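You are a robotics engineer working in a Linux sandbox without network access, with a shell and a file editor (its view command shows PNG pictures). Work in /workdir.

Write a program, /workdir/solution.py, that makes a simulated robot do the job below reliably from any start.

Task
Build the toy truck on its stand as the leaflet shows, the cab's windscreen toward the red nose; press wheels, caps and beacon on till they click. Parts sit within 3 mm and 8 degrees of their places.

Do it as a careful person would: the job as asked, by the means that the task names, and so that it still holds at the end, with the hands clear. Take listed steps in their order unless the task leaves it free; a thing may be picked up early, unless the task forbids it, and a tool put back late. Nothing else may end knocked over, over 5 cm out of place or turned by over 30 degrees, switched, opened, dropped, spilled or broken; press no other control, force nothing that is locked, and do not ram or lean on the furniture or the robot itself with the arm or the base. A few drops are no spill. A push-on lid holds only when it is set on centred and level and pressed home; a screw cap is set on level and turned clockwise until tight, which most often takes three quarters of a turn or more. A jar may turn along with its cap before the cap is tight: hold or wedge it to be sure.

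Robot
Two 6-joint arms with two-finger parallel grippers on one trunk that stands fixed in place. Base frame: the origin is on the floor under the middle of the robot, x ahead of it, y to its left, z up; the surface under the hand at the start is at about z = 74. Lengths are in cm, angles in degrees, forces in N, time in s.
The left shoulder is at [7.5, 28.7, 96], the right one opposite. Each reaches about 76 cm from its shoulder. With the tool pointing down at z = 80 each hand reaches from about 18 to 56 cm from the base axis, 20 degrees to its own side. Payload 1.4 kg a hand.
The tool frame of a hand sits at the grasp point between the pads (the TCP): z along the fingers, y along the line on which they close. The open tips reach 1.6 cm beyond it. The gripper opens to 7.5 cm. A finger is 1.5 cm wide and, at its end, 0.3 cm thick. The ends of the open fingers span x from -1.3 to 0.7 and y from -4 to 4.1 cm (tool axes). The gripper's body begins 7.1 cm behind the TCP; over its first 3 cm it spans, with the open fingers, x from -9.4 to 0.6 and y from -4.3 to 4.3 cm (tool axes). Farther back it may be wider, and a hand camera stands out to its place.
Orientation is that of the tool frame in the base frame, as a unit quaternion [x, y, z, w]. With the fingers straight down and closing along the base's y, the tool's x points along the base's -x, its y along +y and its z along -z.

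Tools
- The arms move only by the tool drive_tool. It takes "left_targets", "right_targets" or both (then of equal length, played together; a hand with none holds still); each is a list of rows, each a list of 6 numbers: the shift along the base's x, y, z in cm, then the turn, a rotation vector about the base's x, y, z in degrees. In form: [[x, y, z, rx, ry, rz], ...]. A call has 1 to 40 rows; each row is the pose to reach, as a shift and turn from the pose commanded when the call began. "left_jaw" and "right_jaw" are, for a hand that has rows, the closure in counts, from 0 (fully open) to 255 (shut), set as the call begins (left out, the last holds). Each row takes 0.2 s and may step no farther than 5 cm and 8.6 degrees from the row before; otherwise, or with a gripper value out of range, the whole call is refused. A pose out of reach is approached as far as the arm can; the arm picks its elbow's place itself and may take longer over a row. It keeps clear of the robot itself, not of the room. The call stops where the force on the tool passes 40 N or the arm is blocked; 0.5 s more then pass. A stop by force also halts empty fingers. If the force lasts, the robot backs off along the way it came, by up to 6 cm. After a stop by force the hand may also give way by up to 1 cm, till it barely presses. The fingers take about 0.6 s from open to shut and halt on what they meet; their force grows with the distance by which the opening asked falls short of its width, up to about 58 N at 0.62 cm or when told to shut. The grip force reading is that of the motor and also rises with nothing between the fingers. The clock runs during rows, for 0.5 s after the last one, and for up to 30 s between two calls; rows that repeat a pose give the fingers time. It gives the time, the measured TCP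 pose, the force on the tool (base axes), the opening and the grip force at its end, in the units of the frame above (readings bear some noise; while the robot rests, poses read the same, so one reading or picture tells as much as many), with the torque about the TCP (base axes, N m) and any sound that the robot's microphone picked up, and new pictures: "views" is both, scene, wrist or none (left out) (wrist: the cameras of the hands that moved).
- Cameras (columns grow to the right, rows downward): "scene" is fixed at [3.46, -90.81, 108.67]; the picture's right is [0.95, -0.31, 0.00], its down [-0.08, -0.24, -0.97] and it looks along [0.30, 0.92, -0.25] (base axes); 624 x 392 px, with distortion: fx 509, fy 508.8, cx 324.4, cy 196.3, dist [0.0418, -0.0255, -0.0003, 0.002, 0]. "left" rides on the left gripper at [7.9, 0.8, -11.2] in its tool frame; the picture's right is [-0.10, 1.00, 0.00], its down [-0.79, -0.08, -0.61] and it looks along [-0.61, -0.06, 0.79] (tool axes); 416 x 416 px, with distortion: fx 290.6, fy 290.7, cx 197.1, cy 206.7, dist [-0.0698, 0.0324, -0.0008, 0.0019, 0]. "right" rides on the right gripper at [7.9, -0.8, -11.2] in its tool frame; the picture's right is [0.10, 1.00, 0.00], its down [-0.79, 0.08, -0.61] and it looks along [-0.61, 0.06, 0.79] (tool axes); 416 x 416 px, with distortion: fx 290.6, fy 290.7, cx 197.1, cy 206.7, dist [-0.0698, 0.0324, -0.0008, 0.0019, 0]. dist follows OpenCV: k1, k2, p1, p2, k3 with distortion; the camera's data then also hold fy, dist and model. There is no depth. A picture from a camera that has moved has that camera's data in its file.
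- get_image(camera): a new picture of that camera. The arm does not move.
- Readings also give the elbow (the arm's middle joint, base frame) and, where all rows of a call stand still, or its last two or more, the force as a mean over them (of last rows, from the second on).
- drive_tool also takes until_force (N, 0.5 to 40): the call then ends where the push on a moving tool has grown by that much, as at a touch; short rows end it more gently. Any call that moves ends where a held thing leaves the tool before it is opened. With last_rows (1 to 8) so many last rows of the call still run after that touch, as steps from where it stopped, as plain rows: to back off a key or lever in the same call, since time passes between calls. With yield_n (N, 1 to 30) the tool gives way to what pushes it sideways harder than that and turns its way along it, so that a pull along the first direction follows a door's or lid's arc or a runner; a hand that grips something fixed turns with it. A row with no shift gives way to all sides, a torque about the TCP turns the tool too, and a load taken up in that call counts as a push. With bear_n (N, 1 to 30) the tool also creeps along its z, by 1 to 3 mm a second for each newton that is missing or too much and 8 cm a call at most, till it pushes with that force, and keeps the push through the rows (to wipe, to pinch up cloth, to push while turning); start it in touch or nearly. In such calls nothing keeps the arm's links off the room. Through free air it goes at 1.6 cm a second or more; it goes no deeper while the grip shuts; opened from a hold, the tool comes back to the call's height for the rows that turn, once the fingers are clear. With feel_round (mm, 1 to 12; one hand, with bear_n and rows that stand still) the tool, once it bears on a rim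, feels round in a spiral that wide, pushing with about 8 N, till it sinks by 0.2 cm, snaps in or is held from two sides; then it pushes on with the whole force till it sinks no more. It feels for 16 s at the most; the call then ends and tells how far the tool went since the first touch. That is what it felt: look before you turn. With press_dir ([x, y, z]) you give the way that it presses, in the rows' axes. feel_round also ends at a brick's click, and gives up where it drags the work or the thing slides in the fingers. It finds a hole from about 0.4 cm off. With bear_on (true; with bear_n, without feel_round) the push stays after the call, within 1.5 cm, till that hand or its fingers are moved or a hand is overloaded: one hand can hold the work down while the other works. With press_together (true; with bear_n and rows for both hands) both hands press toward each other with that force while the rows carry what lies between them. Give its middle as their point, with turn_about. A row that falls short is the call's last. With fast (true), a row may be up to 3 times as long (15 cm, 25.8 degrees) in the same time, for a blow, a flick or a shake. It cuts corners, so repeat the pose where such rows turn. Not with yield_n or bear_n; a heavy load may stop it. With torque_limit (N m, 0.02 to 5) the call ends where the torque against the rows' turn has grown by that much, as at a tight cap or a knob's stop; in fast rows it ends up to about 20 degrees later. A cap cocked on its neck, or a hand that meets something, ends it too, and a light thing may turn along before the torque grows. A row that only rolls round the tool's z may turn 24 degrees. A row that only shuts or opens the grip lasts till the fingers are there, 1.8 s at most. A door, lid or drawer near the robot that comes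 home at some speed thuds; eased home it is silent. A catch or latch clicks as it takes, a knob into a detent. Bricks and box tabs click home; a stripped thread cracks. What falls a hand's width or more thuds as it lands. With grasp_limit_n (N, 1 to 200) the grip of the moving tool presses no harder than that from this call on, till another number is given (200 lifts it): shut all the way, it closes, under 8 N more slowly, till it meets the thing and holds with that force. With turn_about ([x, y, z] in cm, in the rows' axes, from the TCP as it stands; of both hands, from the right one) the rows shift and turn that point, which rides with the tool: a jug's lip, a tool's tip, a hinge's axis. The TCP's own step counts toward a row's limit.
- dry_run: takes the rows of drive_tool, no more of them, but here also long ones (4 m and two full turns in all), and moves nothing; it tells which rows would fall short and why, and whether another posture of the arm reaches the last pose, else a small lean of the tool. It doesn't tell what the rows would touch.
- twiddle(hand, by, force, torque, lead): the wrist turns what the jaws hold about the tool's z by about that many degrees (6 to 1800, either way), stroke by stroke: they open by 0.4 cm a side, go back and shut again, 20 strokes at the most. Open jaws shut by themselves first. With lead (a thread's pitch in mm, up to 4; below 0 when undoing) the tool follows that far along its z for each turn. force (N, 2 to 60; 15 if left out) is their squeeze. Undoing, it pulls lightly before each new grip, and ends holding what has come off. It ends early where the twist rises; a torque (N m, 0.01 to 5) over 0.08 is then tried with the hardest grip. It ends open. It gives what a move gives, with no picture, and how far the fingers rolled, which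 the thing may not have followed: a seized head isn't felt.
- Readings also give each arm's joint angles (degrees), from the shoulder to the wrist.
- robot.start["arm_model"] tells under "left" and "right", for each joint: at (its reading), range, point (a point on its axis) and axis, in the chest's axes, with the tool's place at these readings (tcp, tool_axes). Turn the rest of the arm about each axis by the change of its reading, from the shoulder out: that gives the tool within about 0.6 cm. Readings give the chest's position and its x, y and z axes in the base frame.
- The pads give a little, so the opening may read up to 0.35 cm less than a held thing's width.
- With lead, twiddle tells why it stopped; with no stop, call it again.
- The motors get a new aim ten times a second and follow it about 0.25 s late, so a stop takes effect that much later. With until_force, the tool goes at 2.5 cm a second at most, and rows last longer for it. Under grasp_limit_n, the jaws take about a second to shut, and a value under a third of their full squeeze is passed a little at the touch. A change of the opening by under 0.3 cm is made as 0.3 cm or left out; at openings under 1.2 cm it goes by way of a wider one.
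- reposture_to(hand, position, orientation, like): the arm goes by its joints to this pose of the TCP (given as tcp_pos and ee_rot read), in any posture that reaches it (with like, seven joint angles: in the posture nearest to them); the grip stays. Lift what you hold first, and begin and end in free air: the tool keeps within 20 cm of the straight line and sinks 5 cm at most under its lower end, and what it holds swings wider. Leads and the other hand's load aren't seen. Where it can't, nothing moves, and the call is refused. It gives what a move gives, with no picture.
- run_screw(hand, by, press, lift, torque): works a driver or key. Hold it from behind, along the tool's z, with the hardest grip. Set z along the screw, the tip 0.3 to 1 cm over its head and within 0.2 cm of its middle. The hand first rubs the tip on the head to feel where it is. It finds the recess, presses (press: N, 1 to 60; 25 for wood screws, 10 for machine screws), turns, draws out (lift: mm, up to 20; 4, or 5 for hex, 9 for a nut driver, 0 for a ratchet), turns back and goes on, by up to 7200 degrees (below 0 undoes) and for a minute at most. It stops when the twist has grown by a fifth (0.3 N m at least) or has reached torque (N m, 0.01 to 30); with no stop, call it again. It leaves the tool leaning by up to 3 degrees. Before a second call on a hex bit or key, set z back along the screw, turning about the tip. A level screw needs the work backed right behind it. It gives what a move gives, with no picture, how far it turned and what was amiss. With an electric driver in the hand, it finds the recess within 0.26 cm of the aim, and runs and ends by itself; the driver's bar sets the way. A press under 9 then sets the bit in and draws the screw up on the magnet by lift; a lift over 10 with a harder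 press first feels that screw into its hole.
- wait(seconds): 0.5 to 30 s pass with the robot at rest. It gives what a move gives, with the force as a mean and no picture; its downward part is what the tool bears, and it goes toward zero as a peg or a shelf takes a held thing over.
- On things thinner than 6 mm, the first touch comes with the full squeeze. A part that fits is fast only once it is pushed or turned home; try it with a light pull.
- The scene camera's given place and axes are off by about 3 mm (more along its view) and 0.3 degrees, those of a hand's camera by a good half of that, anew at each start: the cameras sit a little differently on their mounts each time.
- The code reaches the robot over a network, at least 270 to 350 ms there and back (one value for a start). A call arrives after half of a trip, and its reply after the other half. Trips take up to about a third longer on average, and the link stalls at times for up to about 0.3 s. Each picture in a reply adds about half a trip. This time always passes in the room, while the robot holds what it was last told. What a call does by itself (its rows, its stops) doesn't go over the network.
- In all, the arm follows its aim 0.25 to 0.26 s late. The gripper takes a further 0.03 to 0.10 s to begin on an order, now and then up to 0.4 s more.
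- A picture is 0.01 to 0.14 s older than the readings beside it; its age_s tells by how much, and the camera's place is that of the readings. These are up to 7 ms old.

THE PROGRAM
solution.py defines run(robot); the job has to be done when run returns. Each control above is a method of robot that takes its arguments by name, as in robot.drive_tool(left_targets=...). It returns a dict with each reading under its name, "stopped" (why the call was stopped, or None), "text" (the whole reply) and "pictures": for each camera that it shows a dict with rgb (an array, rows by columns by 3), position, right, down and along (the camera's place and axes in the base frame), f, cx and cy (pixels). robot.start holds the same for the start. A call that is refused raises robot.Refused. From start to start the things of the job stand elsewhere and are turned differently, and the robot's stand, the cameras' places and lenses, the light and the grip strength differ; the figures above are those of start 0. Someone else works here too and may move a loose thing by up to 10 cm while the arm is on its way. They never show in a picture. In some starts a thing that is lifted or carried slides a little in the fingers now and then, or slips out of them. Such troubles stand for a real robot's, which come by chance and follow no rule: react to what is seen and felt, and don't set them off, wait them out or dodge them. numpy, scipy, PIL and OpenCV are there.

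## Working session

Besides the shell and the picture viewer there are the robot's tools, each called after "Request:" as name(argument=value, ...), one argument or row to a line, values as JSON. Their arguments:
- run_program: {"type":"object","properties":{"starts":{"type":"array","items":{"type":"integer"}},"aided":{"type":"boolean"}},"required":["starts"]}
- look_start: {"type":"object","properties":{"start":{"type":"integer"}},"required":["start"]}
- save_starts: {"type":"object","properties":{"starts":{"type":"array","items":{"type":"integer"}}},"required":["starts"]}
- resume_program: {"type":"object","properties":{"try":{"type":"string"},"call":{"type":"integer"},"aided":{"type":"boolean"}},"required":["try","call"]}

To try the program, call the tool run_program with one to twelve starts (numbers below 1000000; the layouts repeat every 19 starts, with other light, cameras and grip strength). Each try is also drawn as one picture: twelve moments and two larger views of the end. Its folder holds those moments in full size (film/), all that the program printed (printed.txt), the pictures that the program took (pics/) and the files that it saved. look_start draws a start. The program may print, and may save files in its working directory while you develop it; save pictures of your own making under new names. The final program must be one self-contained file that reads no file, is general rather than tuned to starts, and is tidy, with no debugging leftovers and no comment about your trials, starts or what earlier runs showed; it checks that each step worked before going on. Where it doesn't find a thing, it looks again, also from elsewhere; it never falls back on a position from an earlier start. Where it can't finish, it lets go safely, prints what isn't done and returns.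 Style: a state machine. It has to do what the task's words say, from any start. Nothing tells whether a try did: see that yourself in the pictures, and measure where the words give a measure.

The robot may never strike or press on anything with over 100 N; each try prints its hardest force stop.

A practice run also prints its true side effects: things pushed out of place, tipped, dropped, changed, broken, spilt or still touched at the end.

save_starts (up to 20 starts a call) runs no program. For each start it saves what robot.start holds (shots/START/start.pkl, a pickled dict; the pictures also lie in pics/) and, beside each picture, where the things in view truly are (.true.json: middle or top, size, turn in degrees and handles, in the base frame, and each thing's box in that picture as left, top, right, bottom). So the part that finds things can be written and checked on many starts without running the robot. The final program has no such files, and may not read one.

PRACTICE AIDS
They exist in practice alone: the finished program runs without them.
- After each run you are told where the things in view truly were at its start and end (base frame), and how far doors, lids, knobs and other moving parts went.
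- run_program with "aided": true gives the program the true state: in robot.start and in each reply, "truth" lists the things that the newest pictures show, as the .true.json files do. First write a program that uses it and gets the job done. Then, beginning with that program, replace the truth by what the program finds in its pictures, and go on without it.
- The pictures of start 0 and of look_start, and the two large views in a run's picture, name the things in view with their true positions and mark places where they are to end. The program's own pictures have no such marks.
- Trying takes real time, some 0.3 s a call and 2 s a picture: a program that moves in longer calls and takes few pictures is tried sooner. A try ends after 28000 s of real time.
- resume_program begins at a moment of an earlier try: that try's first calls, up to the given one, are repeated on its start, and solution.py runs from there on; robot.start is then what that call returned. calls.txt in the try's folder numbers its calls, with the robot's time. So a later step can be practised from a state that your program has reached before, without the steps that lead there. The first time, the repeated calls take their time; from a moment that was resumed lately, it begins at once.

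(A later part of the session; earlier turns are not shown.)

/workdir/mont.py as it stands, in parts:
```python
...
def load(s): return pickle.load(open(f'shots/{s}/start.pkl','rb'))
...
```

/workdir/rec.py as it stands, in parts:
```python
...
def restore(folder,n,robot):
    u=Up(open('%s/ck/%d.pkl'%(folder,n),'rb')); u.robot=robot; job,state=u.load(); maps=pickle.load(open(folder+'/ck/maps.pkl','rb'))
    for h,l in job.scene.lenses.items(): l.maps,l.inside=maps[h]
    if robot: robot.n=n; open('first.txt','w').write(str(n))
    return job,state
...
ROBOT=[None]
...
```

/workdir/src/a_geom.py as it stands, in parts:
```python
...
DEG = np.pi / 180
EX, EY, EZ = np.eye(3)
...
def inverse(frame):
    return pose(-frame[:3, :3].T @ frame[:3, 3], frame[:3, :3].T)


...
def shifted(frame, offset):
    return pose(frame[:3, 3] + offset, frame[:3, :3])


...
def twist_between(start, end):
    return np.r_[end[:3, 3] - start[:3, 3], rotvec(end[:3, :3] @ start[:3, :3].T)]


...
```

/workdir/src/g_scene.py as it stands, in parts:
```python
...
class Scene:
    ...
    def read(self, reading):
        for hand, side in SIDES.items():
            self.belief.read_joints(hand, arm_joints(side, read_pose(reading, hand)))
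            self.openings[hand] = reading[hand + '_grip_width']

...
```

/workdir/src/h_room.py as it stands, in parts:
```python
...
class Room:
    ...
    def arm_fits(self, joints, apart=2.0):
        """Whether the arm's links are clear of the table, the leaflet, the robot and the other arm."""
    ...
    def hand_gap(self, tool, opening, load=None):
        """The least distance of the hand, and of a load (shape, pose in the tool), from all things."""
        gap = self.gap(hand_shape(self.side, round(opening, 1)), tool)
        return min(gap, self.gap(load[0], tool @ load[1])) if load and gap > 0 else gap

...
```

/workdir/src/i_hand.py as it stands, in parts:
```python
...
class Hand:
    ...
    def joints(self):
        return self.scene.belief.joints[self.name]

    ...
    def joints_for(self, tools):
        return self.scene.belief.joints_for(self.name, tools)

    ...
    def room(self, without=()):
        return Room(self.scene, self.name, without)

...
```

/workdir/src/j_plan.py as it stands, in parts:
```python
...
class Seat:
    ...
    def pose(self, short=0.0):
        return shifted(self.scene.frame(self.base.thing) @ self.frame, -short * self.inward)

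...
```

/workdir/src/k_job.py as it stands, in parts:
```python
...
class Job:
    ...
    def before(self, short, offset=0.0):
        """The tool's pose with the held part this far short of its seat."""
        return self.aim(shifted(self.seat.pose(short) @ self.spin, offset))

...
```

```bash
cd /workdir; for s in 12 7; do echo == $s; grep -E '  I |move|SETBACK|relocate|@' runs/014_start$s/notes.txt | tail -60 | cut -c1-220; done; grep -h "heard" runs/014*/notes.txt | sed 's/.*heard/heard/' | sort | uniq -c
```

```text
== 12
  I sits motor #52 off [-0.04  0.03 -0.05] ang [1.4 0.8 0.1] F [3. 5. 0.] w 2.38 
choose @52 motor left
study @52 wheel left
plan @53 wheel left
  move wheel left w 4.2 cost 3.8 z [ 0.01 -0.76 -0.65] [-0.22 -0.6  -0.77] from [41.3 13.8 75.9] to [42.2 15.1 77.3] rest
pick @53 wheel left
  I jaws #57 4.1 
put_down @58 wheel left
study @63 wheel left
plan @65 wheel left
  move wheel left w 4.2 cost 0.6 z [ 0.12  0.32 -0.94] [ 0.36  0.   -0.93] from [42.  15.1 77.2] to [53.6  3.4 78.2] seat
pick @65 wheel left
  I jaws #70 4.08 
bring @71 wheel left
  SETBACK @71 bring: no clear way for the left hand
recover @71 wheel left
put_down @72 wheel left
  I   adv #74 off [ 11.82  -0.97 -11.56] ang 68.6 F [ 0.  3. -0.] w 4.08 
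study @76 wheel left
plan @78 wheel left
  move wheel left w 4.2 cost 0.8 z [ 0.13  0.33 -0.93] [ 0.35  0.   -0.94] from [41.9 15.1 77.2] to [53.6  3.4 78.2] seat
pick @78 wheel left
  I jaws #83 4.08 
bring @84 wheel left
  SETBACK @84 bring: no clear way for the left hand
recover @84 wheel left
put_down @85 wheel left
  I   adv #87 off [ 11.95  -0.94 -11.61] ang 68.8 F [ 0.  3. -1.] w 4.08 
study @89 wheel left
plan @91 wheel left
  move wheel left w 4.2 cost 1.2 z [ 0.15  0.39 -0.91] [ 0.35  0.   -0.94] from [41.4 15.3 77.2] to [53.6  3.4 78.2] seat
pick @91 wheel left
  I jaws #96 4.06 
bring @97 wheel left
  SETBACK @97 bring: no clear way for the left hand
recover @97 wheel left
put_down @98 wheel left
  I   adv #100 off [ 12.04  -0.97 -12.07] ang 68.9 F [-2.  5.  2.] w 4.06 
study @102 wheel left
plan @104 wheel left
  move wheel left w 4.2 cost 1.3 z [ 0.16  0.4  -0.9 ] [ 0.43  0.   -0.9 ] from [40.9 15.7 77.2] to [53.6  3.4 78.2] seat
pick @104 wheel left
  I jaws #109 4.08 
bring @110 wheel left
insert @111 wheel left
  relocate wheel False
  relocate wheel False
  I mouth wheel #113 off [ 0.03 -0.06  1.21] ang 0.3 F [-3. -0.  6.] w 4.08 
  I   adv #114 off [-0.07  0.08 -0.04] ang 0.7 F [-0. -1.  2.] w 4.08 
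release @114 wheel left
  I in #114 off [-0.07  0.08 -0.04] ang 0.7 F [-0. -1.  2.] w 4.08 
  I   adv #115 off [-0.04  0.15 -0.01] ang 1.3 F [-2. -2.  6.] w 4.08 
check @117 wheel left
  I sits wheel #118 off [-0.01 -0.02  0.2 ] ang 1.0 F [-2.  0.  3.] w 4.78 
squeeze @118 wheel left
  I jaws #122 3.82 heard: snap
  SETBACK @124 squeeze: the wheel did not click
recover @124 wheel left
choose @125 wheel left
finish @125 wheel left
== 7
  I jaws #81 4.09 
bring @82 wheel left
  relocate wheel False
insert @83 wheel left
  relocate wheel True
  SETBACK @84 insert: the left hand cannot reach that far
recover @84 wheel left
put_down @85 wheel left
  relocate wheel True
  I   adv #87 off [-35.85   0.59 -13.39] ang 69.5 F [ 0. -2.  0.] w 4.09 
study @89 wheel left
plan @90 wheel left
  move wheel left w 4.2 cost 1.0 z [ 0.07  0.18 -0.98] [ 0.19 -0.   -0.98] from [29.3 31.3 77.2] to [42.7 -4.7 78.1] seat
pick @90 wheel left
  I jaws #94 4.09 
bring @95 wheel left
  SETBACK @95 bring: no clear way for the left hand
recover @95 wheel left
put_down @96 wheel left
  I   adv #98 off [-35.93   0.55 -13.56] ang 69.7 F [-0. -6. -0.] w 4.09 
study @100 wheel left
plan @101 wheel left
  move wheel left w 4.2 cost 1.1 z [ 0.06  0.16 -0.98] [ 0.19 -0.   -0.98] from [29.2 31.3 77.2] to [42.7 -4.7 78.1] seat
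pick @101 wheel left
  I jaws #105 4.06 
bring @106 wheel left
  SETBACK @106 bring: the left hand cannot reach that far
recover @106 wheel left
put_down @107 wheel left
  I   adv #109 off [-35.83   0.48 -13.94] ang 69.7 F [-0. -1. -3.] w 4.06 
study @111 wheel left
plan @112 wheel left
  move wheel left w 4.2 cost 1.2 z [ 0.07  0.17 -0.98] [ 0.19 -0.   -0.98] from [28.8 31.2 77.3] to [42.7 -4.7 78.1] seat
pick @112 wheel left
  I jaws #116 4.06 
bring @117 wheel left
  SETBACK @117 bring: no clear way for the left hand
recover @117 wheel left
put_down @118 wheel left
  I   adv #120 off [-35.85   0.47 -14.25] ang 69.9 F [ 0. -1.  0.] w 4.06 
study @122 wheel left
plan @123 wheel left
  move wheel left w 4.2 cost 1.5 z [ 0.    0.01 -1.  ] [ 0.02 -0.26 -0.97] from [28.1 31.3 77.2] to [42.7 -4.7 78.1] seat
pick @123 wheel left
  I jaws #127 4.06 
bring @128 wheel left
  relocate wheel False
insert @129 wheel left
  relocate wheel False
  relocate wheel False
  I mouth wheel #131 off [-0.02  0.07  1.21] ang 0.5 F [3. 1. 6.] w 4.06 
  I   adv #132 off [ 0.03 -0.03 -0.11] ang 1.1 F [2. 1. 5.] w 4.06 
release @132 wheel left
  I in #132 off [ 0.03 -0.03 -0.11] ang 1.1 F [2. 1. 5.] w 4.06 
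  I   adv #133 off [ 0.05 -0.02 -0.1 ] ang 1.5 F [ 2. -0.  4.] w 4.06 
check @135 wheel left
  I sits wheel #135 off [-0.03  0.04  0.15] ang 0.3 F [-1.  2. -1.] w 4.74 
squeeze @135 wheel left
  I jaws #139 3.78 heard: snap
  SETBACK @141 squeeze: the wheel did not click
      4 heard: snap
```

```bash
cd /workdir; cat src/g_scene.py; cat src/f_belief.py
```

```text
# ---------------------------------------------------------------- what lies where

DECK_LEVEL = 76.5


def camera_pose(picture):
    left, _, right = np.linalg.svd(np.array([picture['right'], picture['down'], picture['along']], float).T)
    return pose(picture['position'], left @ right)


def read_pose(reading, hand):
    return pose(reading[hand + '_tcp_pos'], Rotation.from_quat(reading[hand + '_ee_rot']).as_matrix())


class Thing:
    """One part in the room. It is sure once close pictures agree on it, and fitted once it is on the truck."""

    def __init__(self, kind):
        self.kind, self.shape = kind, kind.shape
        self.sightings = self.misses = self.troubles = 0
        self.quality = 0.0
        self.sure = self.fitted = False

    def __repr__(self):
        return self.kind.name


class Scene:
    """Follows the arms and all things through the pictures of the hand cameras."""

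    GOOD = 0.4

    def __init__(self, start):
        self.belief = Belief()
        self.things, self.lenses, self.mounts, self.openings = [], {}, {}, {}
        self.hints = []
        self.chassis = self.mat = self.leaflet = self.deck_rests = None
        self.read(start)
        for hand in SIDES:
            picture = start['pictures'][hand]
            self.lenses[hand] = Lens(picture)
            self.mounts[hand] = inverse(read_pose(start, hand)) @ camera_pose(picture)
            self.belief.put((hand, 'camera'), self.mounts[hand],
                            spread([0.15, 0.15, 0.25], 0.2, self.mounts[hand][:3, :3]), hand)

    def read(self, reading):
        for hand, side in SIDES.items():
            self.belief.read_joints(hand, arm_joints(side, read_pose(reading, hand)))
            self.openings[hand] = reading[hand + '_grip_width']

    def frame(self, key):
        return self.belief.frame(key)

    def holder(self, thing):
        parent = self.belief.parents[thing]
        return parent if parent in SIDES else None

    def of_kind(self, kind):
        return [thing for thing in self.things if thing.kind is kind]

    def add(self, kind, frame, covariance, parent=None):
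        thing = Thing(kind)
        self.things.append(thing)
        self.belief.put(thing, frame, covariance, parent)
        return thing

    def hint(self, kind, point):
        """Notes a place where a part of this kind may be."""
        if all(other is not kind or np.linalg.norm(point - place) > 2.5 for other, place in self.hints):
            self.hints.append((kind, point))

    def forget(self, thing):
        self.hint(thing.kind, self.frame(thing)[:3, 3])
        for other in self.things:
            if self.belief.parents[other] is thing:
                self.belief.hand_over(other, None)
        self.things.remove(thing)
        self.belief.drop(thing)

    def blockers(self, hand, without=None):
        """What may stand between this hand's camera and a thing."""
        result = [(PLATFORM, np.eye(4))] + [(thing.shape, self.frame(thing)) for thing in self.things if thing is not without]
        for other, side in SIDES.items():
            opening = round(self.openings[other], 1)
            if other != hand:
                result.append((hand_shape(side, opening), self.frame(other)))
            elif without != hand:
                result.append((finger_shape(opening), self.frame(hand)))
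        return result

    def observe(self, hand, picture):
        """Takes in a picture: corrects the camera's pose and the poses of the things in it."""
        tool = camera_pose(picture) @ inverse(self.mounts[hand])
        self.belief.read_joints(hand, arm_joints(SIDES[hand], tool))
        view = View(self.lenses[hand], picture, self.frame((hand, 'camera')))
        view.hand, view.fits = hand, {}
        for thing in sorted(self.things, key=lambda thing: (not thing.sure, -thing.shape.radius)):
            self.track(view, thing)
        for thing in [thing for thing in self.things if not thing.fitted and not self.holder(thing)]:
            if thing.misses > (2 if thing.sure else min(thing.sightings, 2) - 1):
                self.forget(thing)
        return view

    def track(self, view, thing):
        guess = self.frame(thing)
        if not self.in_sight(view, guess, thing.shape):
            return
        if thing not in (self.chassis, self.mat):
            self.belief.loosen(thing, spread(0.01, 0.1))
        others = self.blockers(view.hand, thing)
        fit = self.search(view, thing.shape, guess, self.belief.doubt(thing, (view.hand, 'camera')), others)
        if thing is self.chassis and fit.expected > 100 and (fit.surprise > 20 or fit.quality < 0.5):
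            self.belief.loosen_arm(view.hand)
            fit = self.search(view, thing.shape, guess, self.belief.doubt(thing, (view.hand, 'camera')), others)
        view.fits[thing] = fit
        fit.taken = fit.quality > self.GOOD and fit.support > 6 and fit.surprise < 40
        if fit.taken:
            self.accept(view, thing, fit)
        elif fit.expected > 14:
            thing.misses += 1

    @staticmethod
    def in_sight(view, frame, shape):
        middle = apply(frame, shape.middle)
        depth = (middle - view.camera[:3, 3]) @ view.camera[:3, 2]
        if shape.radius > 20:
            return True
        if not 3 < depth < 30 + 8 * shape.radius:
            return False
        pixel, reach = view.project(middle), view.lens.f * shape.radius / depth
        return (pixel > -reach).all() and (pixel < np.array(view.lens.size) + reach).all()

    @staticmethod
    def search(view, shape, guess, doubt, others):
        """Fits a shape, searching as widely as the doubt about it asks."""
        distance = np.linalg.norm(apply(guess, shape.middle) - view.camera[:3, 3])
        across = view.camera[:3, :2]
        blur = np.sqrt(np.trace(across.T @ doubt[:3, :3] @ across) / 2) * view.lens.f / distance
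        doubt = doubt + spread(0.01, 0.05)
        starts = [guess]
        if blur > 1.5:
            edges = Edges(view, shape, guess, 0, others)
            if len(edges.points):
                shifts = edges.best_shifts(min(3 * blur + 2, 60), 3 if blur > 5 else 1)
                eye = view.camera[:3, 3]
                middle = edges.pixels.mean(axis=0)
                starts = [about(eye, swing(view.rays(middle), view.rays(middle + shift))) @ guess for shift in shifts]
        widths = (6, 4, 2.5, 1.5, 0.9) if blur > 5 else (3, 1.5, 0.9)
        fits = [Fit(shape, guess, doubt, [view], others, widths, start) for start in starts]
        return max(fits, key=lambda fit: fit.support)

    def accept(self, view, key, fit):
        """Puts a fit into the filter, trusting it no further than shapes and lenses allow."""
        offset = fit.frame[:3, 3] - view.camera[:3, 3]
        distance = np.linalg.norm(offset)
        floor = spread(np.array([0.0004, 0.0004, 0.002]) * distance, 0.08, swing(EZ, unit(offset)))
        if key is self.mat or key is self.leaflet:
            floor += spread(0.12, 0.25)
        damping = np.linalg.inv(np.eye(6) + fit.information @ floor)
        self.belief.absorb(key, (view.hand, 'camera'), view.camera, fit.frame, damping @ fit.information,
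                           damping @ fit.pull, alone=key is self.leaflet or fit.quality < 0.5)
        view.camera = self.frame((view.hand, 'camera'))
        if key not in SIDES:
            key.sightings, key.misses, key.quality = key.sightings + 1, 0, fit.quality

    def check_fingers(self, view):
        """Learns how the camera sits on its hand from where it shows the fingertips."""
        shape = finger_shape(round(self.openings[view.hand], 2))
        doubt = self.belief.doubt(view.hand, (view.hand, 'camera'))
        fit = Fit(shape, self.frame(view.hand), doubt, [view], widths=(6, 3, 1.5, 0.9))
        if fit.quality > 0.5:
            self.accept(view, view.hand, fit)
        return fit

    def blobs(self, view, colour, others):
        """Middle and area of each patch of a colour that no known thing accounts for."""
        mask = (view.share(colour) > 0.5).astype(np.uint8) * view.lens.inside
        for shape, frame in others:
            silhouette(view, shape, frame, mask, 0, rim=5)
        mask = cv2.morphologyEx(mask, cv2.MORPH_CLOSE, np.ones((3, 3), np.uint8))
        mask = cv2.morphologyEx(mask, cv2.MORPH_OPEN, np.ones((3, 3), np.uint8))
        _, _, stats, middles = cv2.connectedComponentsWithStats(mask)
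        return [(middle, area) for middle, area in zip(middles[1:], stats[1:, cv2.CC_STAT_AREA]) if area > 15]

    def find_chassis(self, view):
        """Finds the chassis on its stand in a picture from above."""
        others = self.blockers(view.hand)
        blobs = sorted(self.blobs(view, 'red', others), key=lambda blob: -blob[1])[:12]
        wood = cv2.blur(view.share('wood'), (5, 5))
        grid = np.array([[x, y, 0] for x in np.linspace(-9, 7, 12) for y in np.linspace(-3.5, 3.5, 6)])
        ring = np.array([[x, y, -2] for x in np.linspace(-9, 9, 12) for y in (-6.5, 6.5)])
        rated = []
        for pixel, _ in blobs:
            nose = view.on_level(pixel, CHASSIS_LEVEL)
            for yaw in np.arange(0, 360, 6) * DEG:
                for across in (-3.3, 0, 3.3):
                    frame = flat_pose(*nose, yaw) @ pose((-8.5, across, 0))
                    inside, around = (view.project(apply(frame, points))[None] for points in (grid, ring))
                    rated.append((sample(wood, inside).mean() * sample(view.share('mat'), around).mean(), frame))
        fits = []
        for _, guess in sorted(rated, key=lambda item: -item[0])[:4]:
            fits.append(self.search(view, CHASSIS.shape, guess, spread([1, 1, 2], 4), others))
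        best = max(fits, key=lambda fit: fit.support, default=None)
        if best is None or best.quality < 0.35 or best.expected < 120:
            return False
        level = flat_pose(*best.frame[:2, 3], CHASSIS_LEVEL, yaw_of(best.frame))
        self.chassis = self.add(CHASSIS, level, spread([10, 10, 0.001], [0.001, 0.001, 20]))
        self.chassis.fitted = self.chassis.sure = True
        doubt = self.belief.doubt(self.chassis, (view.hand, 'camera'))
        self.accept(view, self.chassis, Fit(CHASSIS.shape, level, doubt, [view], others, (1.5, 0.9), best.frame))
        self.mat = self.add(MAT, pose((0, 0, MAT_LEVEL - CHASSIS_LEVEL)), spread([0.5, 0.5, 0.02], [0.02, 0.02, 0.5]),
                            self.chassis)
        self.mat.fitted = self.mat.sure = True
        self.track(view, self.mat)
        return True

    def find_leaflet(self, view):
        """Looks for the leaflet behind the mat; till it is found, a wide one is assumed."""
        others, chassis = self.blockers(view.hand), self.frame(self.chassis)
        doubt = spread([2, 2, 0.2], [1, 1, 4], chassis[:3, :3])
        fits = [Fit(LEAFLET.shape, chassis @ flat_pose(x, y, TABLE_LEVEL - CHASSIS_LEVEL, 0), doubt, [view], others,
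                    (12, 8, 4, 2, 1)) for x in np.arange(-10, 11, 2) for y in (13.5, 16)]
        fits = [fit for fit in fits if fit.quality > 0.65 and fit.support > 25 and fit.surprise < 12
                and np.linalg.eigvalsh(fit.covariance[:2, :2]).max() < 0.5 ** 2]
        if fits:
            best = max(fits, key=lambda fit: fit.support)
            self.leaflet = self.add(LEAFLET, best.frame, spread([0.7, 0.7, 0.2], [1.5, 1.5, 1.5]))
            self.leaflet.fitted = True

    def off_mat(self, points):
        """How far points lie outside the mat's outline; negative within it."""
        local = apply(inverse(self.frame(self.mat)), points)[..., :2]
        return np.maximum(np.array(MAT_BOX[::2]) - local, local - np.array(MAT_BOX[1::2])).max(axis=-1)

    def resting_guesses(self, view, kind, pixel):
        """The poses in which a part could rest so that its colour shows at this pixel."""
        edge = self.off_mat(view.on_level(pixel, MAT_LEVEL + 0.5))
        levels = [level for level, fits in ((MAT_LEVEL, edge < 1), (TABLE_LEVEL, edge > -1)) if fits]
        for level in [DECK_LEVEL - 0.4] if kind is DECK else levels:
            for rest, height, yaws in kind.rests:
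                for yaw in yaws:
                    rotation = turn(EZ, yaw) @ rest
                    anchor = rotation @ kind.anchor + (0.8 * height * EZ if kind.colour == 'bright' else 0)
                    yield pose(view.on_level(pixel, level + height + anchor[2]) - anchor, rotation)

    def identify(self, view, kind, pixel, others, loose=False, tries=5):
        """Fits of a part to the patch of its colour at this pixel, the likeliest first."""
        point = view.on_level(pixel, MAT_LEVEL + 1)
        patch = Patch(view, kind, pixel, view.lens.f * 1.7 * kind.shape.radius / np.linalg.norm(point - view.camera[:3, 3]),
                      others)
        guesses = sorted(self.resting_guesses(view, kind, pixel), key=patch.overlap, reverse=True)
        loose = loose or abs(self.off_mat(point)) < kind.shape.radius + 0.5
        own = spread([1, 1, 0.5], [15, 15, 15]) if loose else spread([1, 1, 0.05], [1.5, 1.5, 15])
        lever = carry(point - self.frame(self.mat)[:3, 3])
        doubt = own + lever @ self.belief.doubt(self.mat, (view.hand, 'camera')) @ lever.T
        fits = []
        for guess in guesses[:tries]:
            if patch.overlap(guess) > 0.3:
                fit = Fit(kind.shape, guess, doubt, [view], others, (5, 3, 1.5, 0.9))
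                fit.guess, fit.own, fit.loose, fit.patch, fit.overlap = guess, own, loose, patch, patch.overlap(fit.frame)
                fit.merit = fit.quality + fit.overlap - 0.01 * fit.surprise
                fits.append(fit)
        return sorted(fits, key=lambda fit: -fit.merit)

    def intrudes(self, shape, frame, things):
        """Those of the things that a shape at this pose would be well inside of."""
        points = apply(frame, shape.cloud)
        return [thing for thing in things if thing is not self.mat and np.mean(
            thing.shape.distance(apply(inverse(self.frame(thing)), points)) < (-0.4 if thing.fitted else 0)) > 0.1]

    def discover(self, view, kinds, keen=False):
        """Adds the parts of these kinds that the view shows and that are not yet known; if keen, in odd poses too."""
        for kind in kinds:
            others = self.blockers(view.hand)
            masks = [item for item in others if item[0] is not MAT.shape]
            for pixel, area in self.blobs(view, kind.colour, masks):
                point = view.on_level(pixel, MAT_LEVEL + 1)
                distance = np.linalg.norm(point - view.camera[:3, 3])
                size = area * (distance / view.lens.f) ** 2
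                if distance > 42 or self.off_mat(point) > 25 or not kind.sizes[0] < size < kind.sizes[1]:
                    continue
                fits = self.identify(view, kind, pixel, others)[:1]
                if keen:
                    fits += self.identify(view, kind, pixel, others, loose=True)[:1]
                fit = next((fit for fit in fits if self.convincing(view, kind, fit, others)
                            and not self.intrudes(kind.shape, fit.frame, self.things)), None)
                if fit:
                    thing = self.add(kind, fit.guess, fit.own)
                    self.adopt(view, thing, fit)
                    for other in [other for other in self.things if not other.sure and other.shape.radius < kind.shape.radius]:
                        if self.intrudes(other.shape, self.frame(other), [thing]):
                            self.forget(other)
                    others = self.blockers(view.hand)
                elif fits and fits[0].merit > 0.8 and not keen:
                    self.hint(kind, fits[0].frame[:3, 3])

    @staticmethod
    def convincing(view, kind, fit, others):
        shown = view.sees(apply(fit.frame, kind.shape.cloud), [item for item in others if item[0] is not MAT.shape]).mean()
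        return (fit.quality > 0.5 and fit.overlap > 0.6 and fit.support > 6 and fit.surprise < 25
                and shown > (0.6 if kind is DECK else 0.8))

    def adopt(self, view, thing, fit):
        """Begins a thing's estimate anew from a fit."""
        self.belief.put(thing, fit.guess, fit.own)
        thing.sure, fit.taken, view.fits[thing] = False, True, fit
        self.accept(view, thing, fit)

    def review(self, view, thing):
        """Weighs the tracked pose of a loose part against fresh fits. Tells whether it stood."""
        kind, tracked = thing.kind, view.fits.get(thing)
        others, pixel = self.blockers(view.hand, thing), view.project(apply(self.frame(thing), kind.anchor))
        fits = self.identify(view, kind, pixel, others) + self.identify(view, kind, pixel, others, loose=True, tries=2)
        fresh = max(fits, key=lambda fit: fit.merit - 0.06 * fit.loose, default=None)
        if tracked and tracked.taken and (not fresh or thing.kind.apart(fresh.frame, tracked.frame) < 0.35
                                          or tracked.quality + fresh.patch.overlap(tracked.frame) > fresh.merit - 0.07):
            return True
        if fresh and self.convincing(view, kind, fresh, others):
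            self.adopt(view, thing, fresh)
        return False

    def relocate(self, view, thing, doubt):
        """Seeks a thing that may have moved by about this much (base axes). Tells whether it was found."""
        guess, others = self.frame(thing), self.blockers(view.hand, thing)
        twists = np.random.default_rng(0).multivariate_normal(np.zeros(6), doubt, 16) * (np.arange(16) > 0)[:, None]
        wide = doubt + self.belief.doubt(thing, (view.hand, 'camera'))
        fits = [Fit(thing.shape, guess, wide, [view], others, (6, 3, 1.5, 0.9), twisted(guess, twist)) for twist in twists]
        fit = max(fits, key=lambda fit: fit.support * (0.5 + fit.quality) * np.exp(-0.01 * fit.surprise))
        fit.taken = fit.quality > self.GOOD and fit.support > 6 and fit.surprise < 25
        if fit.taken:
            axes = np.kron(np.eye(2), self.frame(self.belief.parents[thing])[:3, :3])
            self.belief.loosen(thing, axes.T @ doubt @ axes)
            self.accept(view, thing, fit)
            view.fits[thing] = fit
        return fit.taken

    def check_ends(self, view, thing):
        """Looks for the hole in the end of a round part that faces the camera, and turns the estimate over if need be.

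        Tells whether that end could be seen well enough.
        """
        frame, reach = self.frame(thing), thing.shape.half[2]
        facing = unit(view.camera[:3, 3] - frame[:3, 3]) @ frame[:3, 2]
        spots = [np.c_[circle(radius, count=10), np.full(10, np.sign(facing) * reach)] for radius in (0.08, 0.5)]
        points = apply(frame, np.concatenate(spots))
        if abs(facing) < 0.4 or not view.sees(points, self.blockers(view.hand, thing)).all():
            return False
        light = sample(view.smooth, view.project(points)[None])[0].max(axis=1)
        if (np.median(light[:10]) < 0.72 * np.median(light[10:])) == (facing > 0):
            self.belief.values[thing] = self.belief.values[thing] @ pose(rotation=turn(EX, np.pi))
        return True

    def grasp(self, hand, thing, axis):
        """The fingers have shut on a part: that centres it and turns this axis of it across them."""
        self.belief.hand_over(thing, hand)
        held = self.belief.values[thing]
        axis = unit(held[1, :3] * [1, 1, 0]) if thing.kind.spun else axis
        held = pose(held[:3, 3] * [1, 0, 1], swing(held[:3, :3] @ axis, EY) @ held[:3, :3])
        self.belief.values[thing] = held
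        self.belief.loosen(thing, spread([0.06, 1, 0.04], [20, 2, 20]))
        self.belief.absorb(thing, hand, np.eye(4), held, np.diag([0, 0.02 ** -2, 0, (0.5 * DEG) ** -2, 0, (0.5 * DEG) ** -2]),
                           np.zeros(6), alone=True)

# ---------------------------------------------------------------- the estimate

def carry(offset):
    """Takes a twist about one point into the same motion about a point at this offset from it."""
    result = np.eye(6)
    result[:3, 3:] = np.cross(offset, np.eye(3))
    return result


class Belief:
    """A Kalman filter over the arms' errors and the poses of all things.

    A pose is kept in the frame of its parent: a hand, another thing, or None for the room. An arm's
    errors are a shift and tilt of its base, the offsets of its joints, how they give under load, and
    a play that is lost as the arm moves on.
    """

    ARM_SPREAD = np.r_[[1.5] * 3, [0.4 * DEG] * 3, np.array([1.5, 2, 2, 4, 3, 3]) * DEG,
                       np.array([0, 0.15, 0.3, 0.7, 1.0, 0.7]) * DEG]
    PLAY = np.array([0.1, 0.1, 0.15, 0.25, 0.25, 0.25]) * DEG
    PLAY_SPAN = 40 * DEG
    PIVOT = np.array([40.0, 0.0, MAT_LEVEL])

    def __init__(self):
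        self.values, self.parents, self.slots, self.joints = {}, {}, {}, {}
        self.covariance = np.zeros((0, 0))
        for hand in SIDES:
            deviations = np.r_[self.ARM_SPREAD, self.PLAY]
            self.put(hand, np.zeros(len(deviations)), np.diag(deviations ** 2))

    def put(self, key, value, covariance, parent=None):
        """Begins an estimate anew."""
        if key not in self.slots:
            self.slots[key] = slice(len(self.covariance), len(self.covariance) + len(covariance))
            self.covariance = np.pad(self.covariance, (0, len(covariance)))
        slot = self.slots[key]
        self.covariance[slot, :] = self.covariance[:, slot] = 0
        self.covariance[slot, slot] = covariance
        self.values[key], self.parents[key] = value, parent

    def drop(self, key):
        slot = self.slots.pop(key)
        self.covariance = np.delete(np.delete(self.covariance, slot, axis=0), slot, axis=1)
        for name, other in self.slots.items():
            if other.start > slot.start:
                self.slots[name] = slice(other.start - 6, other.stop - 6)
        del self.values[key], self.parents[key]

    def loosen(self, key, covariance):
        self.covariance[self.slots[key], self.slots[key]] += covariance

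    def loosen_arm(self, hand):
        """Allows for a play well beyond the usual."""
        self.loosen(hand, np.diag(np.r_[np.zeros(18), 3 * self.PLAY] ** 2))

    def read_joints(self, hand, joints):
        moved = np.linalg.norm(joints - self.joints.get(hand, joints))
        keep = np.exp(-moved / self.PLAY_SPAN - 0.03 * min(moved / DEG, 1))
        play = slice(self.slots[hand].stop - 6, self.slots[hand].stop)
        self.values[hand] = self.values[hand] * np.r_[np.ones(18), np.full(6, keep)]
        self.covariance[play, :] *= keep
        self.covariance[:, play] *= keep
        self.covariance[play, play] += np.diag(self.PLAY ** 2 * (1 - keep ** 2))
        self.joints[hand] = joints

    def arm_base(self, hand):
        errors = self.values[hand]
        return pose(errors[:3]) @ about(self.PIVOT, turn(errors[3:6]))

    def joint_errors(self, hand, joints):
        errors = self.values[hand]
        keep = np.exp(-np.linalg.norm(joints - self.joints[hand], axis=-1, keepdims=True) / self.PLAY_SPAN)
        return errors[6:12] + errors[12:18] * joint_loads(SIDES[hand], joints) + errors[18:] * keep

    def tool_at(self, hand, joints):
        """Where the tool truly is at these joint readings."""
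        return self.arm_base(hand) @ arm_chain(SIDES[hand], joints + self.joint_errors(hand, joints))[2]

    def joints_for(self, hand, tools):
        """The joint readings at which the tool truly has these poses."""
        true = arm_joints(SIDES[hand], inverse(self.arm_base(hand)) @ tools)
        return true - self.joint_errors(hand, true - self.joint_errors(hand, true))

    def frame(self, key):
        if key is None:
            return np.eye(4)
        if key in SIDES:
            return self.tool_at(key, self.joints[key])
        return self.frame(self.parents[key]) @ self.values[key]

    def linearised(self, key):
        """A pose in the room, and how its twist follows from the filter's state."""
        gain = np.zeros((6, len(self.covariance)))
        if key is None:
            return np.eye(4), gain
        if key in SIDES:
            joints, base = self.joints[key], self.arm_base(key)
            points, axes, tool = arm_chain(SIDES[key], joints + self.joint_errors(key, joints))
            points, axes, tool = apply(base, points), axes @ base[:3, :3].T, base @ tool
            turns = np.c_[np.cross(axes, tool[:3, 3] - points), axes].T
            gain[:, self.slots[key]] = np.c_[carry(tool[:3, 3] - self.PIVOT), turns,
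                                             turns * joint_loads(SIDES[key], joints), turns]
            return tool, gain
        parent, gain = self.linearised(self.parents[key])
        frame = parent @ self.values[key]
        gain = carry(frame[:3, 3] - parent[:3, 3]) @ gain
        gain[:, self.slots[key]] += np.kron(np.eye(2), parent[:3, :3])
        return frame, gain

    def relative(self, key, other):
        """A pose in the room, and how it moves with the state against another one."""
        frame, gain = self.linearised(key)
        base, base_gain = self.linearised(other)
        return frame, base, gain - carry(frame[:3, 3] - base[:3, 3]) @ base_gain

    def doubt(self, key, other):
        """Covariance, in base axes, of one pose as seen from another."""
        gain = self.relative(key, other)[2]
        return gain @ self.covariance @ gain.T

    def hand_over(self, key, parent):
        """From now on the thing keeps its place against this parent."""
        frame, base, gain = self.relative(key, parent)
        gain = np.kron(np.eye(2), base[:3, :3].T) @ gain
        slot, shared = self.slots[key], gain @ self.covariance
        own = shared @ gain.T
        self.covariance[slot, :], self.covariance[:, slot] = shared, shared.T
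        self.covariance[slot, slot] = own
        self.values[key], self.parents[key] = inverse(base) @ frame, parent

    def absorb(self, key, other, anchor, frame, information, pull, alone=False):
        """Takes in a finding: with the other at the anchor, the thing would lie about at this frame.

        The finding's log likelihood is pull . t - t . information . t / 2 for a twist t of the frame.
        With alone, no estimate but the thing's own is changed.
        """
        before, step = dict(self.values), np.zeros(len(self.covariance))
        for _ in range(3):
            now, base, gain = self.relative(key, other)
            motion = anchor @ inverse(base)
            gain = np.kron(np.eye(2), motion[:3, :3]) @ gain
            error = twist_between(frame, motion @ now) - gain @ step
            shared = self.covariance @ gain.T
            weight = shared @ np.linalg.inv(np.eye(6) + information @ gain @ shared)
            last, step = step, weight @ (pull - information @ error)
            for name, slot in self.slots.items():
                self.values[name] = before[name] + step[slot] if name in SIDES else twisted(before[name], step[slot])
            if np.abs(gain @ (step - last)).max() < 0.01:
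                break
        learnt = weight @ information @ shared.T
        if alone:
            self.values = {**before, key: self.values[key]}
            kept = np.ones(len(learnt), bool)
            kept[self.slots[key]] = False
            learnt[np.ix_(kept, kept)] = 0
        self.covariance -= learnt
        self.covariance = (self.covariance + self.covariance.T) / 2
```

```bash
cd /workdir; export OMP_NUM_THREADS=1 OPENBLAS_NUM_THREADS=1; cat dev.py; cat src/e_arm.py; cat t16.py; ls runs/014_start12/ck | tr '\n' ' '; cat build.py; cat show.py
```

```text
import json,pickle,glob,os,sys
SRC=sorted(glob.glob('/workdir/src/*.py'))
for _f in SRC: exec(compile(open(_f).read(),_f,'exec'))
np.set_printoptions(precision=3,suppress=True,linewidth=200)
def loadpic(png):
    p=json.load(open(png[:-4]+'.json')); p['rgb']=cv2.imread(png)[:,:,::-1].copy(); return p
def campose(p):
    R=np.array([p['right'],p['down'],p['along']],float).T; u,_,v=np.linalg.svd(R); return pose(p['position'],u@v)
_L={}
def loadview(png):
    p=loadpic(png); key=(os.path.dirname(png),png.split('_')[-1])
    if key not in _L: _L[key]=Lens(p)
    v=View(_L[key],p,campose(p)); v.name=os.path.basename(png); v.given=campose(p); return v
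def draw(view,items,scale=2,crop=None,others=(),text=None):
    im=cv2.resize(view.rgb.clip(0,255).astype(np.uint8)[:,:,::-1],None,fx=scale,fy=scale,interpolation=cv2.INTER_CUBIC)
    for shape,frame in items:
        e=Edges(view,shape,frame,3,others)
        if not len(e.points): continue
        g,r,_=e.match(frame,0.8)
        for p,rr in zip(e.pixels,r):
            q=tuple(np.round(((p+.5)*scale-.5)*16).astype(int)); cv2.circle(im,q,12,(255,255,0) if rr>.3 else (255,0,255),-1,cv2.LINE_AA,4)
    if crop is not None: im=im[max(0,int(crop[1]*scale)):int(crop[3]*scale),max(0,int(crop[0]*scale)):int(crop[2]*scale)].copy()
    cv2.putText(im,text or getattr(view,'name',''),(4,14),0,.5,(0,255,255),1)
    return im
from sheet import sheet

# ---------------------------------------------------------------- the arms

SIDES = {'left': 1, 'right': -1}
SHOULDER = np.array([6.0, 30.0, 96.0])
SHOULDER_OUT, UPPER_ARM, FOREARM, ELBOW_OUT, WRIST_LINK = 2.0, 26.4, 24.5, 6.0, 7.41
WRIST_TO_TCP = np.array([4.4, 0.0, 16.62])
JOINT_RANGE = np.array([[-148, 173], [-88, 118], [24, 175], [-88, 88], [2, 178], [-118, 118]]) * DEG


def axis_turns(axis, angles):
    """Rotations about one of the three axes, for any number of angles."""
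    angles = np.asarray(angles, float)
    result = np.zeros(angles.shape + (3, 3))
    i, j = (axis + 1) % 3, (axis + 2) % 3
    result[..., axis, axis] = 1
    result[..., i, i] = result[..., j, j] = np.cos(angles)
    result[..., j, i] = np.sin(angles)
    result[..., i, j] = -result[..., j, i]
    return result


def arm_chain(side, joints):
    """For joint angles (..., 6): a point on each joint's axis, the axes, and the tool's pose."""
    joints = np.asarray(joints, float)
    links = [(SHOULDER * [1, side, 1], 2, -side, 0), ([SHOULDER_OUT, 0, 0], 1, 1, 0), ([0, 0, UPPER_ARM], 1, 1, 0),
             ([-ELBOW_OUT, 0, FOREARM], 1, 1, 0), ([0, 0, WRIST_LINK], 0, -side, np.pi / 2), ([0, 0, 0], 2, -side, 0)]
    place, rotation = np.zeros(joints.shape[:-1] + (3,)), np.eye(3)
    points, axes = [], []
    for index, (offset, axis, sense, zero) in enumerate(links):
        place = place + rotation @ np.asarray(offset, float)
        rotation = rotation @ axis_turns(axis, sense * (joints[..., index] - zero))
        points.append(place)
        axes.append(sense * rotation[..., axis])
    tool = np.zeros(joints.shape[:-1] + (4, 4))
    tool[..., :3, :3], tool[..., :3, 3], tool[..., 3, 3] = rotation, place + rotation @ WRIST_TO_TCP, 1
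    return np.stack(points, axis=-2), np.stack(axes, axis=-2), tool


def arm_joints(side, tools):
    """Joint angles for tool poses (..., 4, 4); not a number where the arm is too short."""
    rotation = tools[..., :3, :3]
    wrist = tools[..., :3, 3] - rotation @ WRIST_TO_TCP - SHOULDER * [1, side, 1]
    heading = np.arctan2(wrist[..., 1], wrist[..., 0])
    local = axis_turns(2, -heading) @ rotation
    pitch = np.arctan2(local[..., 0, 2], local[..., 2, 2]) % (2 * np.pi)
    local = axis_turns(1, -pitch) @ local
    out = np.hypot(wrist[..., 0], wrist[..., 1]) - SHOULDER_OUT - WRIST_LINK * np.sin(pitch)
    up = wrist[..., 2] - WRIST_LINK * np.cos(pitch)
    lower = np.hypot(FOREARM, ELBOW_OUT)
    cosine = (out ** 2 + up ** 2 - UPPER_ARM ** 2 - lower ** 2) / (2 * UPPER_ARM * lower)
    bend = np.arccos(np.where(np.abs(cosine) <= 1, cosine, np.nan))
    shoulder = np.arctan2(out, up) - np.arctan2(lower * np.sin(bend), UPPER_ARM + lower * np.cos(bend))
    elbow = bend + np.arctan2(ELBOW_OUT, FOREARM)
    return np.stack([-side * heading, shoulder, elbow, pitch - shoulder - elbow,
                     np.pi / 2 - side * np.arctan2(-local[..., 1, 2], local[..., 2, 2]),
                     -side * np.arctan2(-local[..., 0, 1], local[..., 0, 0])], axis=-1)


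def joint_room(joints):
    """How far joint angles are from their nearest limit; negative beyond it or out of reach."""
    room = np.minimum(joints - JOINT_RANGE[:, 0], JOINT_RANGE[:, 1] - joints).min(axis=-1)
    return np.nan_to_num(room, nan=-1.0)


def joint_loads(side, joints):
    """The arm's own weight as a torque (N m) on each joint."""
    points, axes, tool = arm_chain(side, joints)
    loads = np.zeros(np.shape(joints))
    centres = [(points[..., k, :] + points[..., k + 1, :]) / 2 for k in (1, 2, 3)]
    centres += [tool[..., :3, 3] + tool[..., :3, :3] @ [-4.4, 0, back] for back in (-15, -8)]
    for link, (mass, centre) in enumerate(zip((1.3, 1.0, 0.45, 0.4, 0.7), centres), start=2):
        arms = centre[..., None, :] - points[..., :link, :]
        loads[..., :link] += 0.0981 * mass * (np.cross(arms, -EZ) * axes[..., :link, :]).sum(axis=-1)
    return loads
from replay import *
import time
K={k.name:k for k in LOOSE_KINDS}
def mkscene(s):
    st=pickle.load(open(f'shots/{s}/start.pkl','rb')); sc=Scene(st); T=truth(s); Z=spread(.01,.01)
    for h in SIDES: sc.belief.read_joints(h,REST_JOINTS)
    d=[c for k,c,t in T if k=='deck'][0]
    sc.chassis=sc.add(CHASSIS,flat_pose(d[0]+14,d[1],CHASSIS_LEVEL,-90*DEG),Z); sc.mat=sc.add(MAT,pose((0,0,-2)),Z,sc.chassis)
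    sc.leaflet=sc.add(LEAFLET,sc.frame(sc.chassis)@pose((0,13.5,-3.1)),Z); sc.deck_rests=pose((0,-14,-.6))
    for k,c,t in T:
        R=turn(EZ,t['yaw']*DEG)@turn(EX,t['tilt']*DEG); kind=K[k]
        if k=='cab': R=turn(EZ,t['yaw']*DEG)
        F=pose(c-R@kind.shape.middle,R); lev=MAT_LEVEL if sc.off_mat(c)<0 else TABLE_LEVEL
        low=apply(F,kind.shape.corners)[:,2].min()
        if k!='deck' and (t['tilt'] in (0,90,180) or low<lev): F[2,3]+=lev-low
        if k=='deck': F[2,3]=76.5
        sc.add(kind,F,Z)
    rng=np.random.default_rng(s)
    for kind in (CAP,BEACON,SPACER):
        while len(sc.of_kind(kind))<kind.count:
            p=np.array([rng.uniform(24,58),rng.uniform(-42,-10),0]); p[2]=(MAT_LEVEL if sc.off_mat(p)<0 else TABLE_LEVEL)+kind.shape.half[2]
            if abs(sc.off_mat(p))>1 and Room(sc,'right').gap(CAB.shape,pose(p+1.5*EZ),False)>0: sc.add(kind,pose(p),Z)
    return sc
def desc(m,F):
    T=F@m.grasp; z=T[:3,2]; return 'tilt %+3.0f'%(np.sign(-T[2,0])*angle_between(z,-EZ)/DEG)
def do(sc,kind,seats,out):
    for t in sorted(sc.of_kind(kind),key=lambda t:abs(sc.frame(t)[2,2])):
        txt=''
        for step in range(3):
            free=[x for x in seats if not x.thing]
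            if not free: return
            t0=time.time(); m=Planner(sc,t,free).plan(); dt=time.time()-t0
            if not m: txt+=' NONE(%.1fs)'%dt; free[0].thing=t; sc.belief.put(t,free[0].frame,spread(.01,.01),free[0].base); break
            txt+=' [%s w%.1f %s>%s c%.1f %.1fs]'%(m.hand[0],m.width,desc(m,m.source)[5:],desc(m,m.target)[5:],m.cost,dt)
            if m.seat: m.seat.thing=t; sc.belief.put(t,m.seat.frame,spread(.01,.01),m.seat.base); txt+=str(m.seat.pose(sc)[:2,3].round()); break
            F=m.target.copy(); r=min((turn(EZ,y)@r[0] for r in kind.rests for y in r[2]),key=lambda R:np.linalg.norm(R-F[:3,:3])) if kind is MOTOR else F[:3,:3]
            F[:3,:3]=r; F[2,3]+=MAT_LEVEL-apply(F,kind.shape.corners)[:,2].min(); sc.belief.put(t,F,spread(.01,.01))
        else: txt+=' LOOP'; free[0].thing=t; sc.belief.put(t,free[0].frame,spread(.01,.01),free[0].base)
        out.append('%s%s'%(kind.name,txt))
if __name__=='__main__':
  for s in map(int,sys.argv[2:]):
    sc=mkscene(s); c=sc.chassis; out=[]; t0=time.time()
    ms=motor_seats(c); do(sc,MOTOR,ms,out); do(sc,WHEEL,[wheel_seat(x.thing) for x in ms if x.thing],out); do(sc,SPACER,spacer_seats(c),out)
    d=deck_seat(c); do(sc,DECK,[d],out); do(sc,CAP,cap_seats(c),out); do(sc,BATTERY,[battery_seat(d.thing)],out); cb=cab_seat(d.thing); do(sc,CAB,[cb],out)
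    if cb.thing: do(sc,BEACON,[beacon_seat(cb.thing)],out)
    print('== start',s,sc.frame(c)[:2,3],'time %.0f'%(time.time()-t0),'moves',sum(o.count('w')-o.startswith('w') for o in out))
    print('\n'.join(o for o in out if sys.argv[1]=='all' or 'NONE' in o or 'LOOP' in o))
102.pkl 104.pkl 110.pkl 111.pkl 117.pkl 118.pkl 124.pkl 125.pkl 29.pkl 30.pkl 36.pkl 41.pkl 42.pkl 47.pkl 48.pkl 52.pkl 53.pkl 58.pkl 6.pkl 63.pkl 65.pkl 71.pkl 72.pkl 76.pkl 78.pkl 84.pkl 85.pkl 89.pkl 91.pkl 97.pkl 98.pkl maps.pkl import glob,sys
src=''.join(open(f).read() for f in sorted(glob.glob('/workdir/src/*.py')))
for extra in sys.argv[1:]: src+='\n\n'+open(extra).read()
open('/workdir/solution.py','w').write(src); compile(src,'solution.py','exec'); print(len(src.splitlines()),'lines')
# usage: show.py run cols scale crop n1 n2 ... [run2 n..]   (n = call number; suffix l/r picks the hand; prefix + draws the estimate)
from replay import *
a=sys.argv; cols=int(a[2]); scale=float(a[3]); crop=None if a[4]=='-' else [int(x) for x in a[4].split(',')]
KINDS={k.name:k for k in [CHASSIS,MAT,LEAFLET]+LOOSE_KINDS}
ims=[]
for x in [a[1]]+a[5:]:
    if 'start' in x:
        d='runs/'+x; log=records(d+'/log.pkl'); seen=records(d+'/seen.pkl') if os.path.exists(d+'/seen.pkl') else []
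        first=int(open(d+'/first.txt').read()) if os.path.exists(d+'/first.txt') else 0; continue
    over=x[0]=='+'; x=x.lstrip('+'); h={'l':'left','r':'right'}.get(x[-1]); n=int(x.rstrip('lr'))
    pics=log[n-first][2]['pictures']; h=h or list(pics)[0]; p=dict(pics[h]); p['rgb']=cv2.imdecode(p['rgb'],1)
    s=[s for s in seen if s[0]==n and s[1]==h]; L=Lens(p)
    if s: L.casts=list(s[-1][3])
    v=View(L,p,s[-1][2] if s else np.eye(4))
    items=[(KINDS[k].shape,f) for k,f,_ in s[-1][6] if k not in('mat','leaflet')] if over and s else []
    ims.append(draw(v,items,scale,crop,others=[(finger_shape(round(s[-1][5],1)),s[-1][4])] if items else (),text='%s #%d %s'%(d[-7:],n,h)))
sheet(ims,'v/a.png',cols,1)
```

```bash
cd /workdir; export OMP_NUM_THREADS=1 OPENBLAS_NUM_THREADS=1; cat replay.py | head -40; cat > ck.py <<'EOF'
from replay import *
import re
exec(open('/workdir/rec.py').read())
def note(*a): print(*a)
ROBOT[0]=type('R',(),{'n':0})()
def ck(run,n): return restore('/workdir/runs/'+run,n,None)
EOF
cat > t22.py <<'EOF'
from ck import *
for run,n in (('014_start12',71),('014_start7',95),('014_start7',106),('014_start7',83)):
    job,st=ck(run,n); hand=job.hand; seat=job.seat
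    job.spin = inverse(seat.pose(seat.short)) @ job.move.target
    T=shifted(job.before(seat.stroke + 1.0), 1.5 * EZ); q=hand.joints_for(T); room=hand.room(); load=(hand.load.shape,hand.grip)
    print(run,n,st,'q0',hand.joints/DEG,'q1',q/DEG,'plan',hand.joints_for(job.move.target@job.move.grasp)/DEG)
    print(' fits',room.arm_fits(hand.joints,.5),room.arm_fits(q,.5),'gap',room.hand_gap(hand.tool,hand.opening,load),room.hand_gap(T,hand.opening,load), room.hand_gap(T,hand.opening))
    print(' grip',twist_between(inverse(job.move.grasp),hand.grip)/[1,1,1,DEG,DEG,DEG], 'z',T[:3,2],(job.move.target@job.move.grasp)[:3,2],T[:3,3], 'other',job.scene.belief.joints['right']/DEG)
EOF
python3 t22.py
```

```text
from dev import *
def records(f):
    f=open(f,'rb'); out=[]
    try:
        while 1: out.append(pickle.load(f))
    except EOFError: return out
def loadlog(d,pics=True):
    log=records(d+'/log.pkl')
    if len(log)==1: log=log[0]
    for n,kw,r in log:
        for p in r['pictures'].values():
            if pics: p['rgb']=cv2.imdecode(p['rgb'],1)
    return log
def brief(v): return ' '.join('%s:%.2f/%d/%.0f'%(str(k)[:3],x.quality,x.support,x.surprise) for k,x in v.fits.items() if x.expected>8)
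NAMES={'drive motor':'motor','bottle cap wheel':'wheel','spacer':'spacer','post cap':'cap','truck cab':'cab','battery pack':'battery','truck deck':'deck','beacon':'beacon'}
def truth(s):
    out={}
    for f in glob.glob(f'/workdir/shots/{s%19}/pics/*.true.json'):
        for t in json.load(open(f))['things']:
            if t['name'] in NAMES: out[(NAMES[t['name']],tuple(t['centre']))]=t
    return [(k[0],np.array(k[1]),t) for k,t in out.items()]
def tile(v,t,frame,text,S=150):
    c=v.project(apply(frame,t.shape.middle)); r=max(16,1.5*v.lens.f*t.shape.radius/np.linalg.norm(frame[:3,3]-v.camera[:3,3]))
    sc=S/(2*r); M=np.array([[sc,0,S/2-sc*c[0]],[0,sc,S/2-sc*c[1]]])
    im=cv2.warpAffine(v.rgb.clip(0,255).astype(np.uint8)[:,:,::-1].copy(),M,(S,S),flags=cv2.INTER_CUBIC)
    e=Edges(v,t.shape,frame,0)
    if len(e.points):
        for p in e.pixels: cv2.circle(im,tuple(np.round((p*sc+M[:,2])*16).astype(int)),6,(255,0,255),-1,cv2.LINE_AA,4)
    for k,l in enumerate(text.split('|')): cv2.putText(im,l,(2,10+k*(S-14)),0,.36,(0,255,255),1)
    return im
014_start12 71 recover q0 [ 26.42  35.79  97.34  50.17 110.39  94.58] q1 [30.25 73.21 28.6  60.79 99.86 27.65] plan [ 31.42  63.98  50.33  47.3  100.96  28.66]
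 fits True True gap 1.5 1.0146673541220532 1.5
 grip [-0.07 -0.   -0.11  0.1  -1.4  -0.13] z [ 0.33  0.   -0.94] [ 0.36  0.   -0.93] [55.3   3.39 80.08] other [ 0.02  0.47 94.7  74.96 89.85 -0.43]
014_start7 95 recover q0 [ -5.73   8.32 137.67  32.61  98.49  63.62] q1 [39.74 73.45 27.46 73.26 94.62 39.37] plan [41.08 65.85 46.4  61.88 95.   40.72]
 fits True True gap 1.5 1.0278881382276848 1.5
 grip [ 0.09 -0.    0.14  0.21 -0.3  -0.07] z [ 0.19 -0.   -0.98] [ 0.19 -0.   -0.98] [44.23 -4.75 80.37] other [-0.25 -0.12 95.15 74.99 90.05 -0.49]
014_start7 106 recover q0 [ -6.7    8.87 137.57  32.    97.92  63.41] q1 [nan nan nan nan nan nan] plan [40.83 66.94 44.25 62.91 94.99 40.47]
 fits True False gap 1.5 1.0281269674878004 1.5
 grip [ 0.01 -0.    0.02  0.46 -0.76 -0.08] z [ 0.18 -0.   -0.98] [ 0.19 -0.   -0.98] [44.52 -4.75 80.24] other [-0.31 -0.12 95.15 74.99 89.94 -0.42]
014_start7 83 insert q0 [40.91 63.54 47.39 59.6  98.3  40.15] q1 [40.9  63.81 47.36 59.48 98.26 40.03] plan [42.03 61.   56.02 54.13 98.15 41.24]
 fits True True gap 1.0221521862843712 1.0068074851957411 1.5
 grip [-0.12 -0.   -0.08  0.22  0.44 -0.09] z [ 0.27 -0.   -0.96] [ 0.26 -0.   -0.96] [44.03 -4.76 80.08] other [-0.25 -0.2  95.23 74.87 90.05 -0.49]
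```

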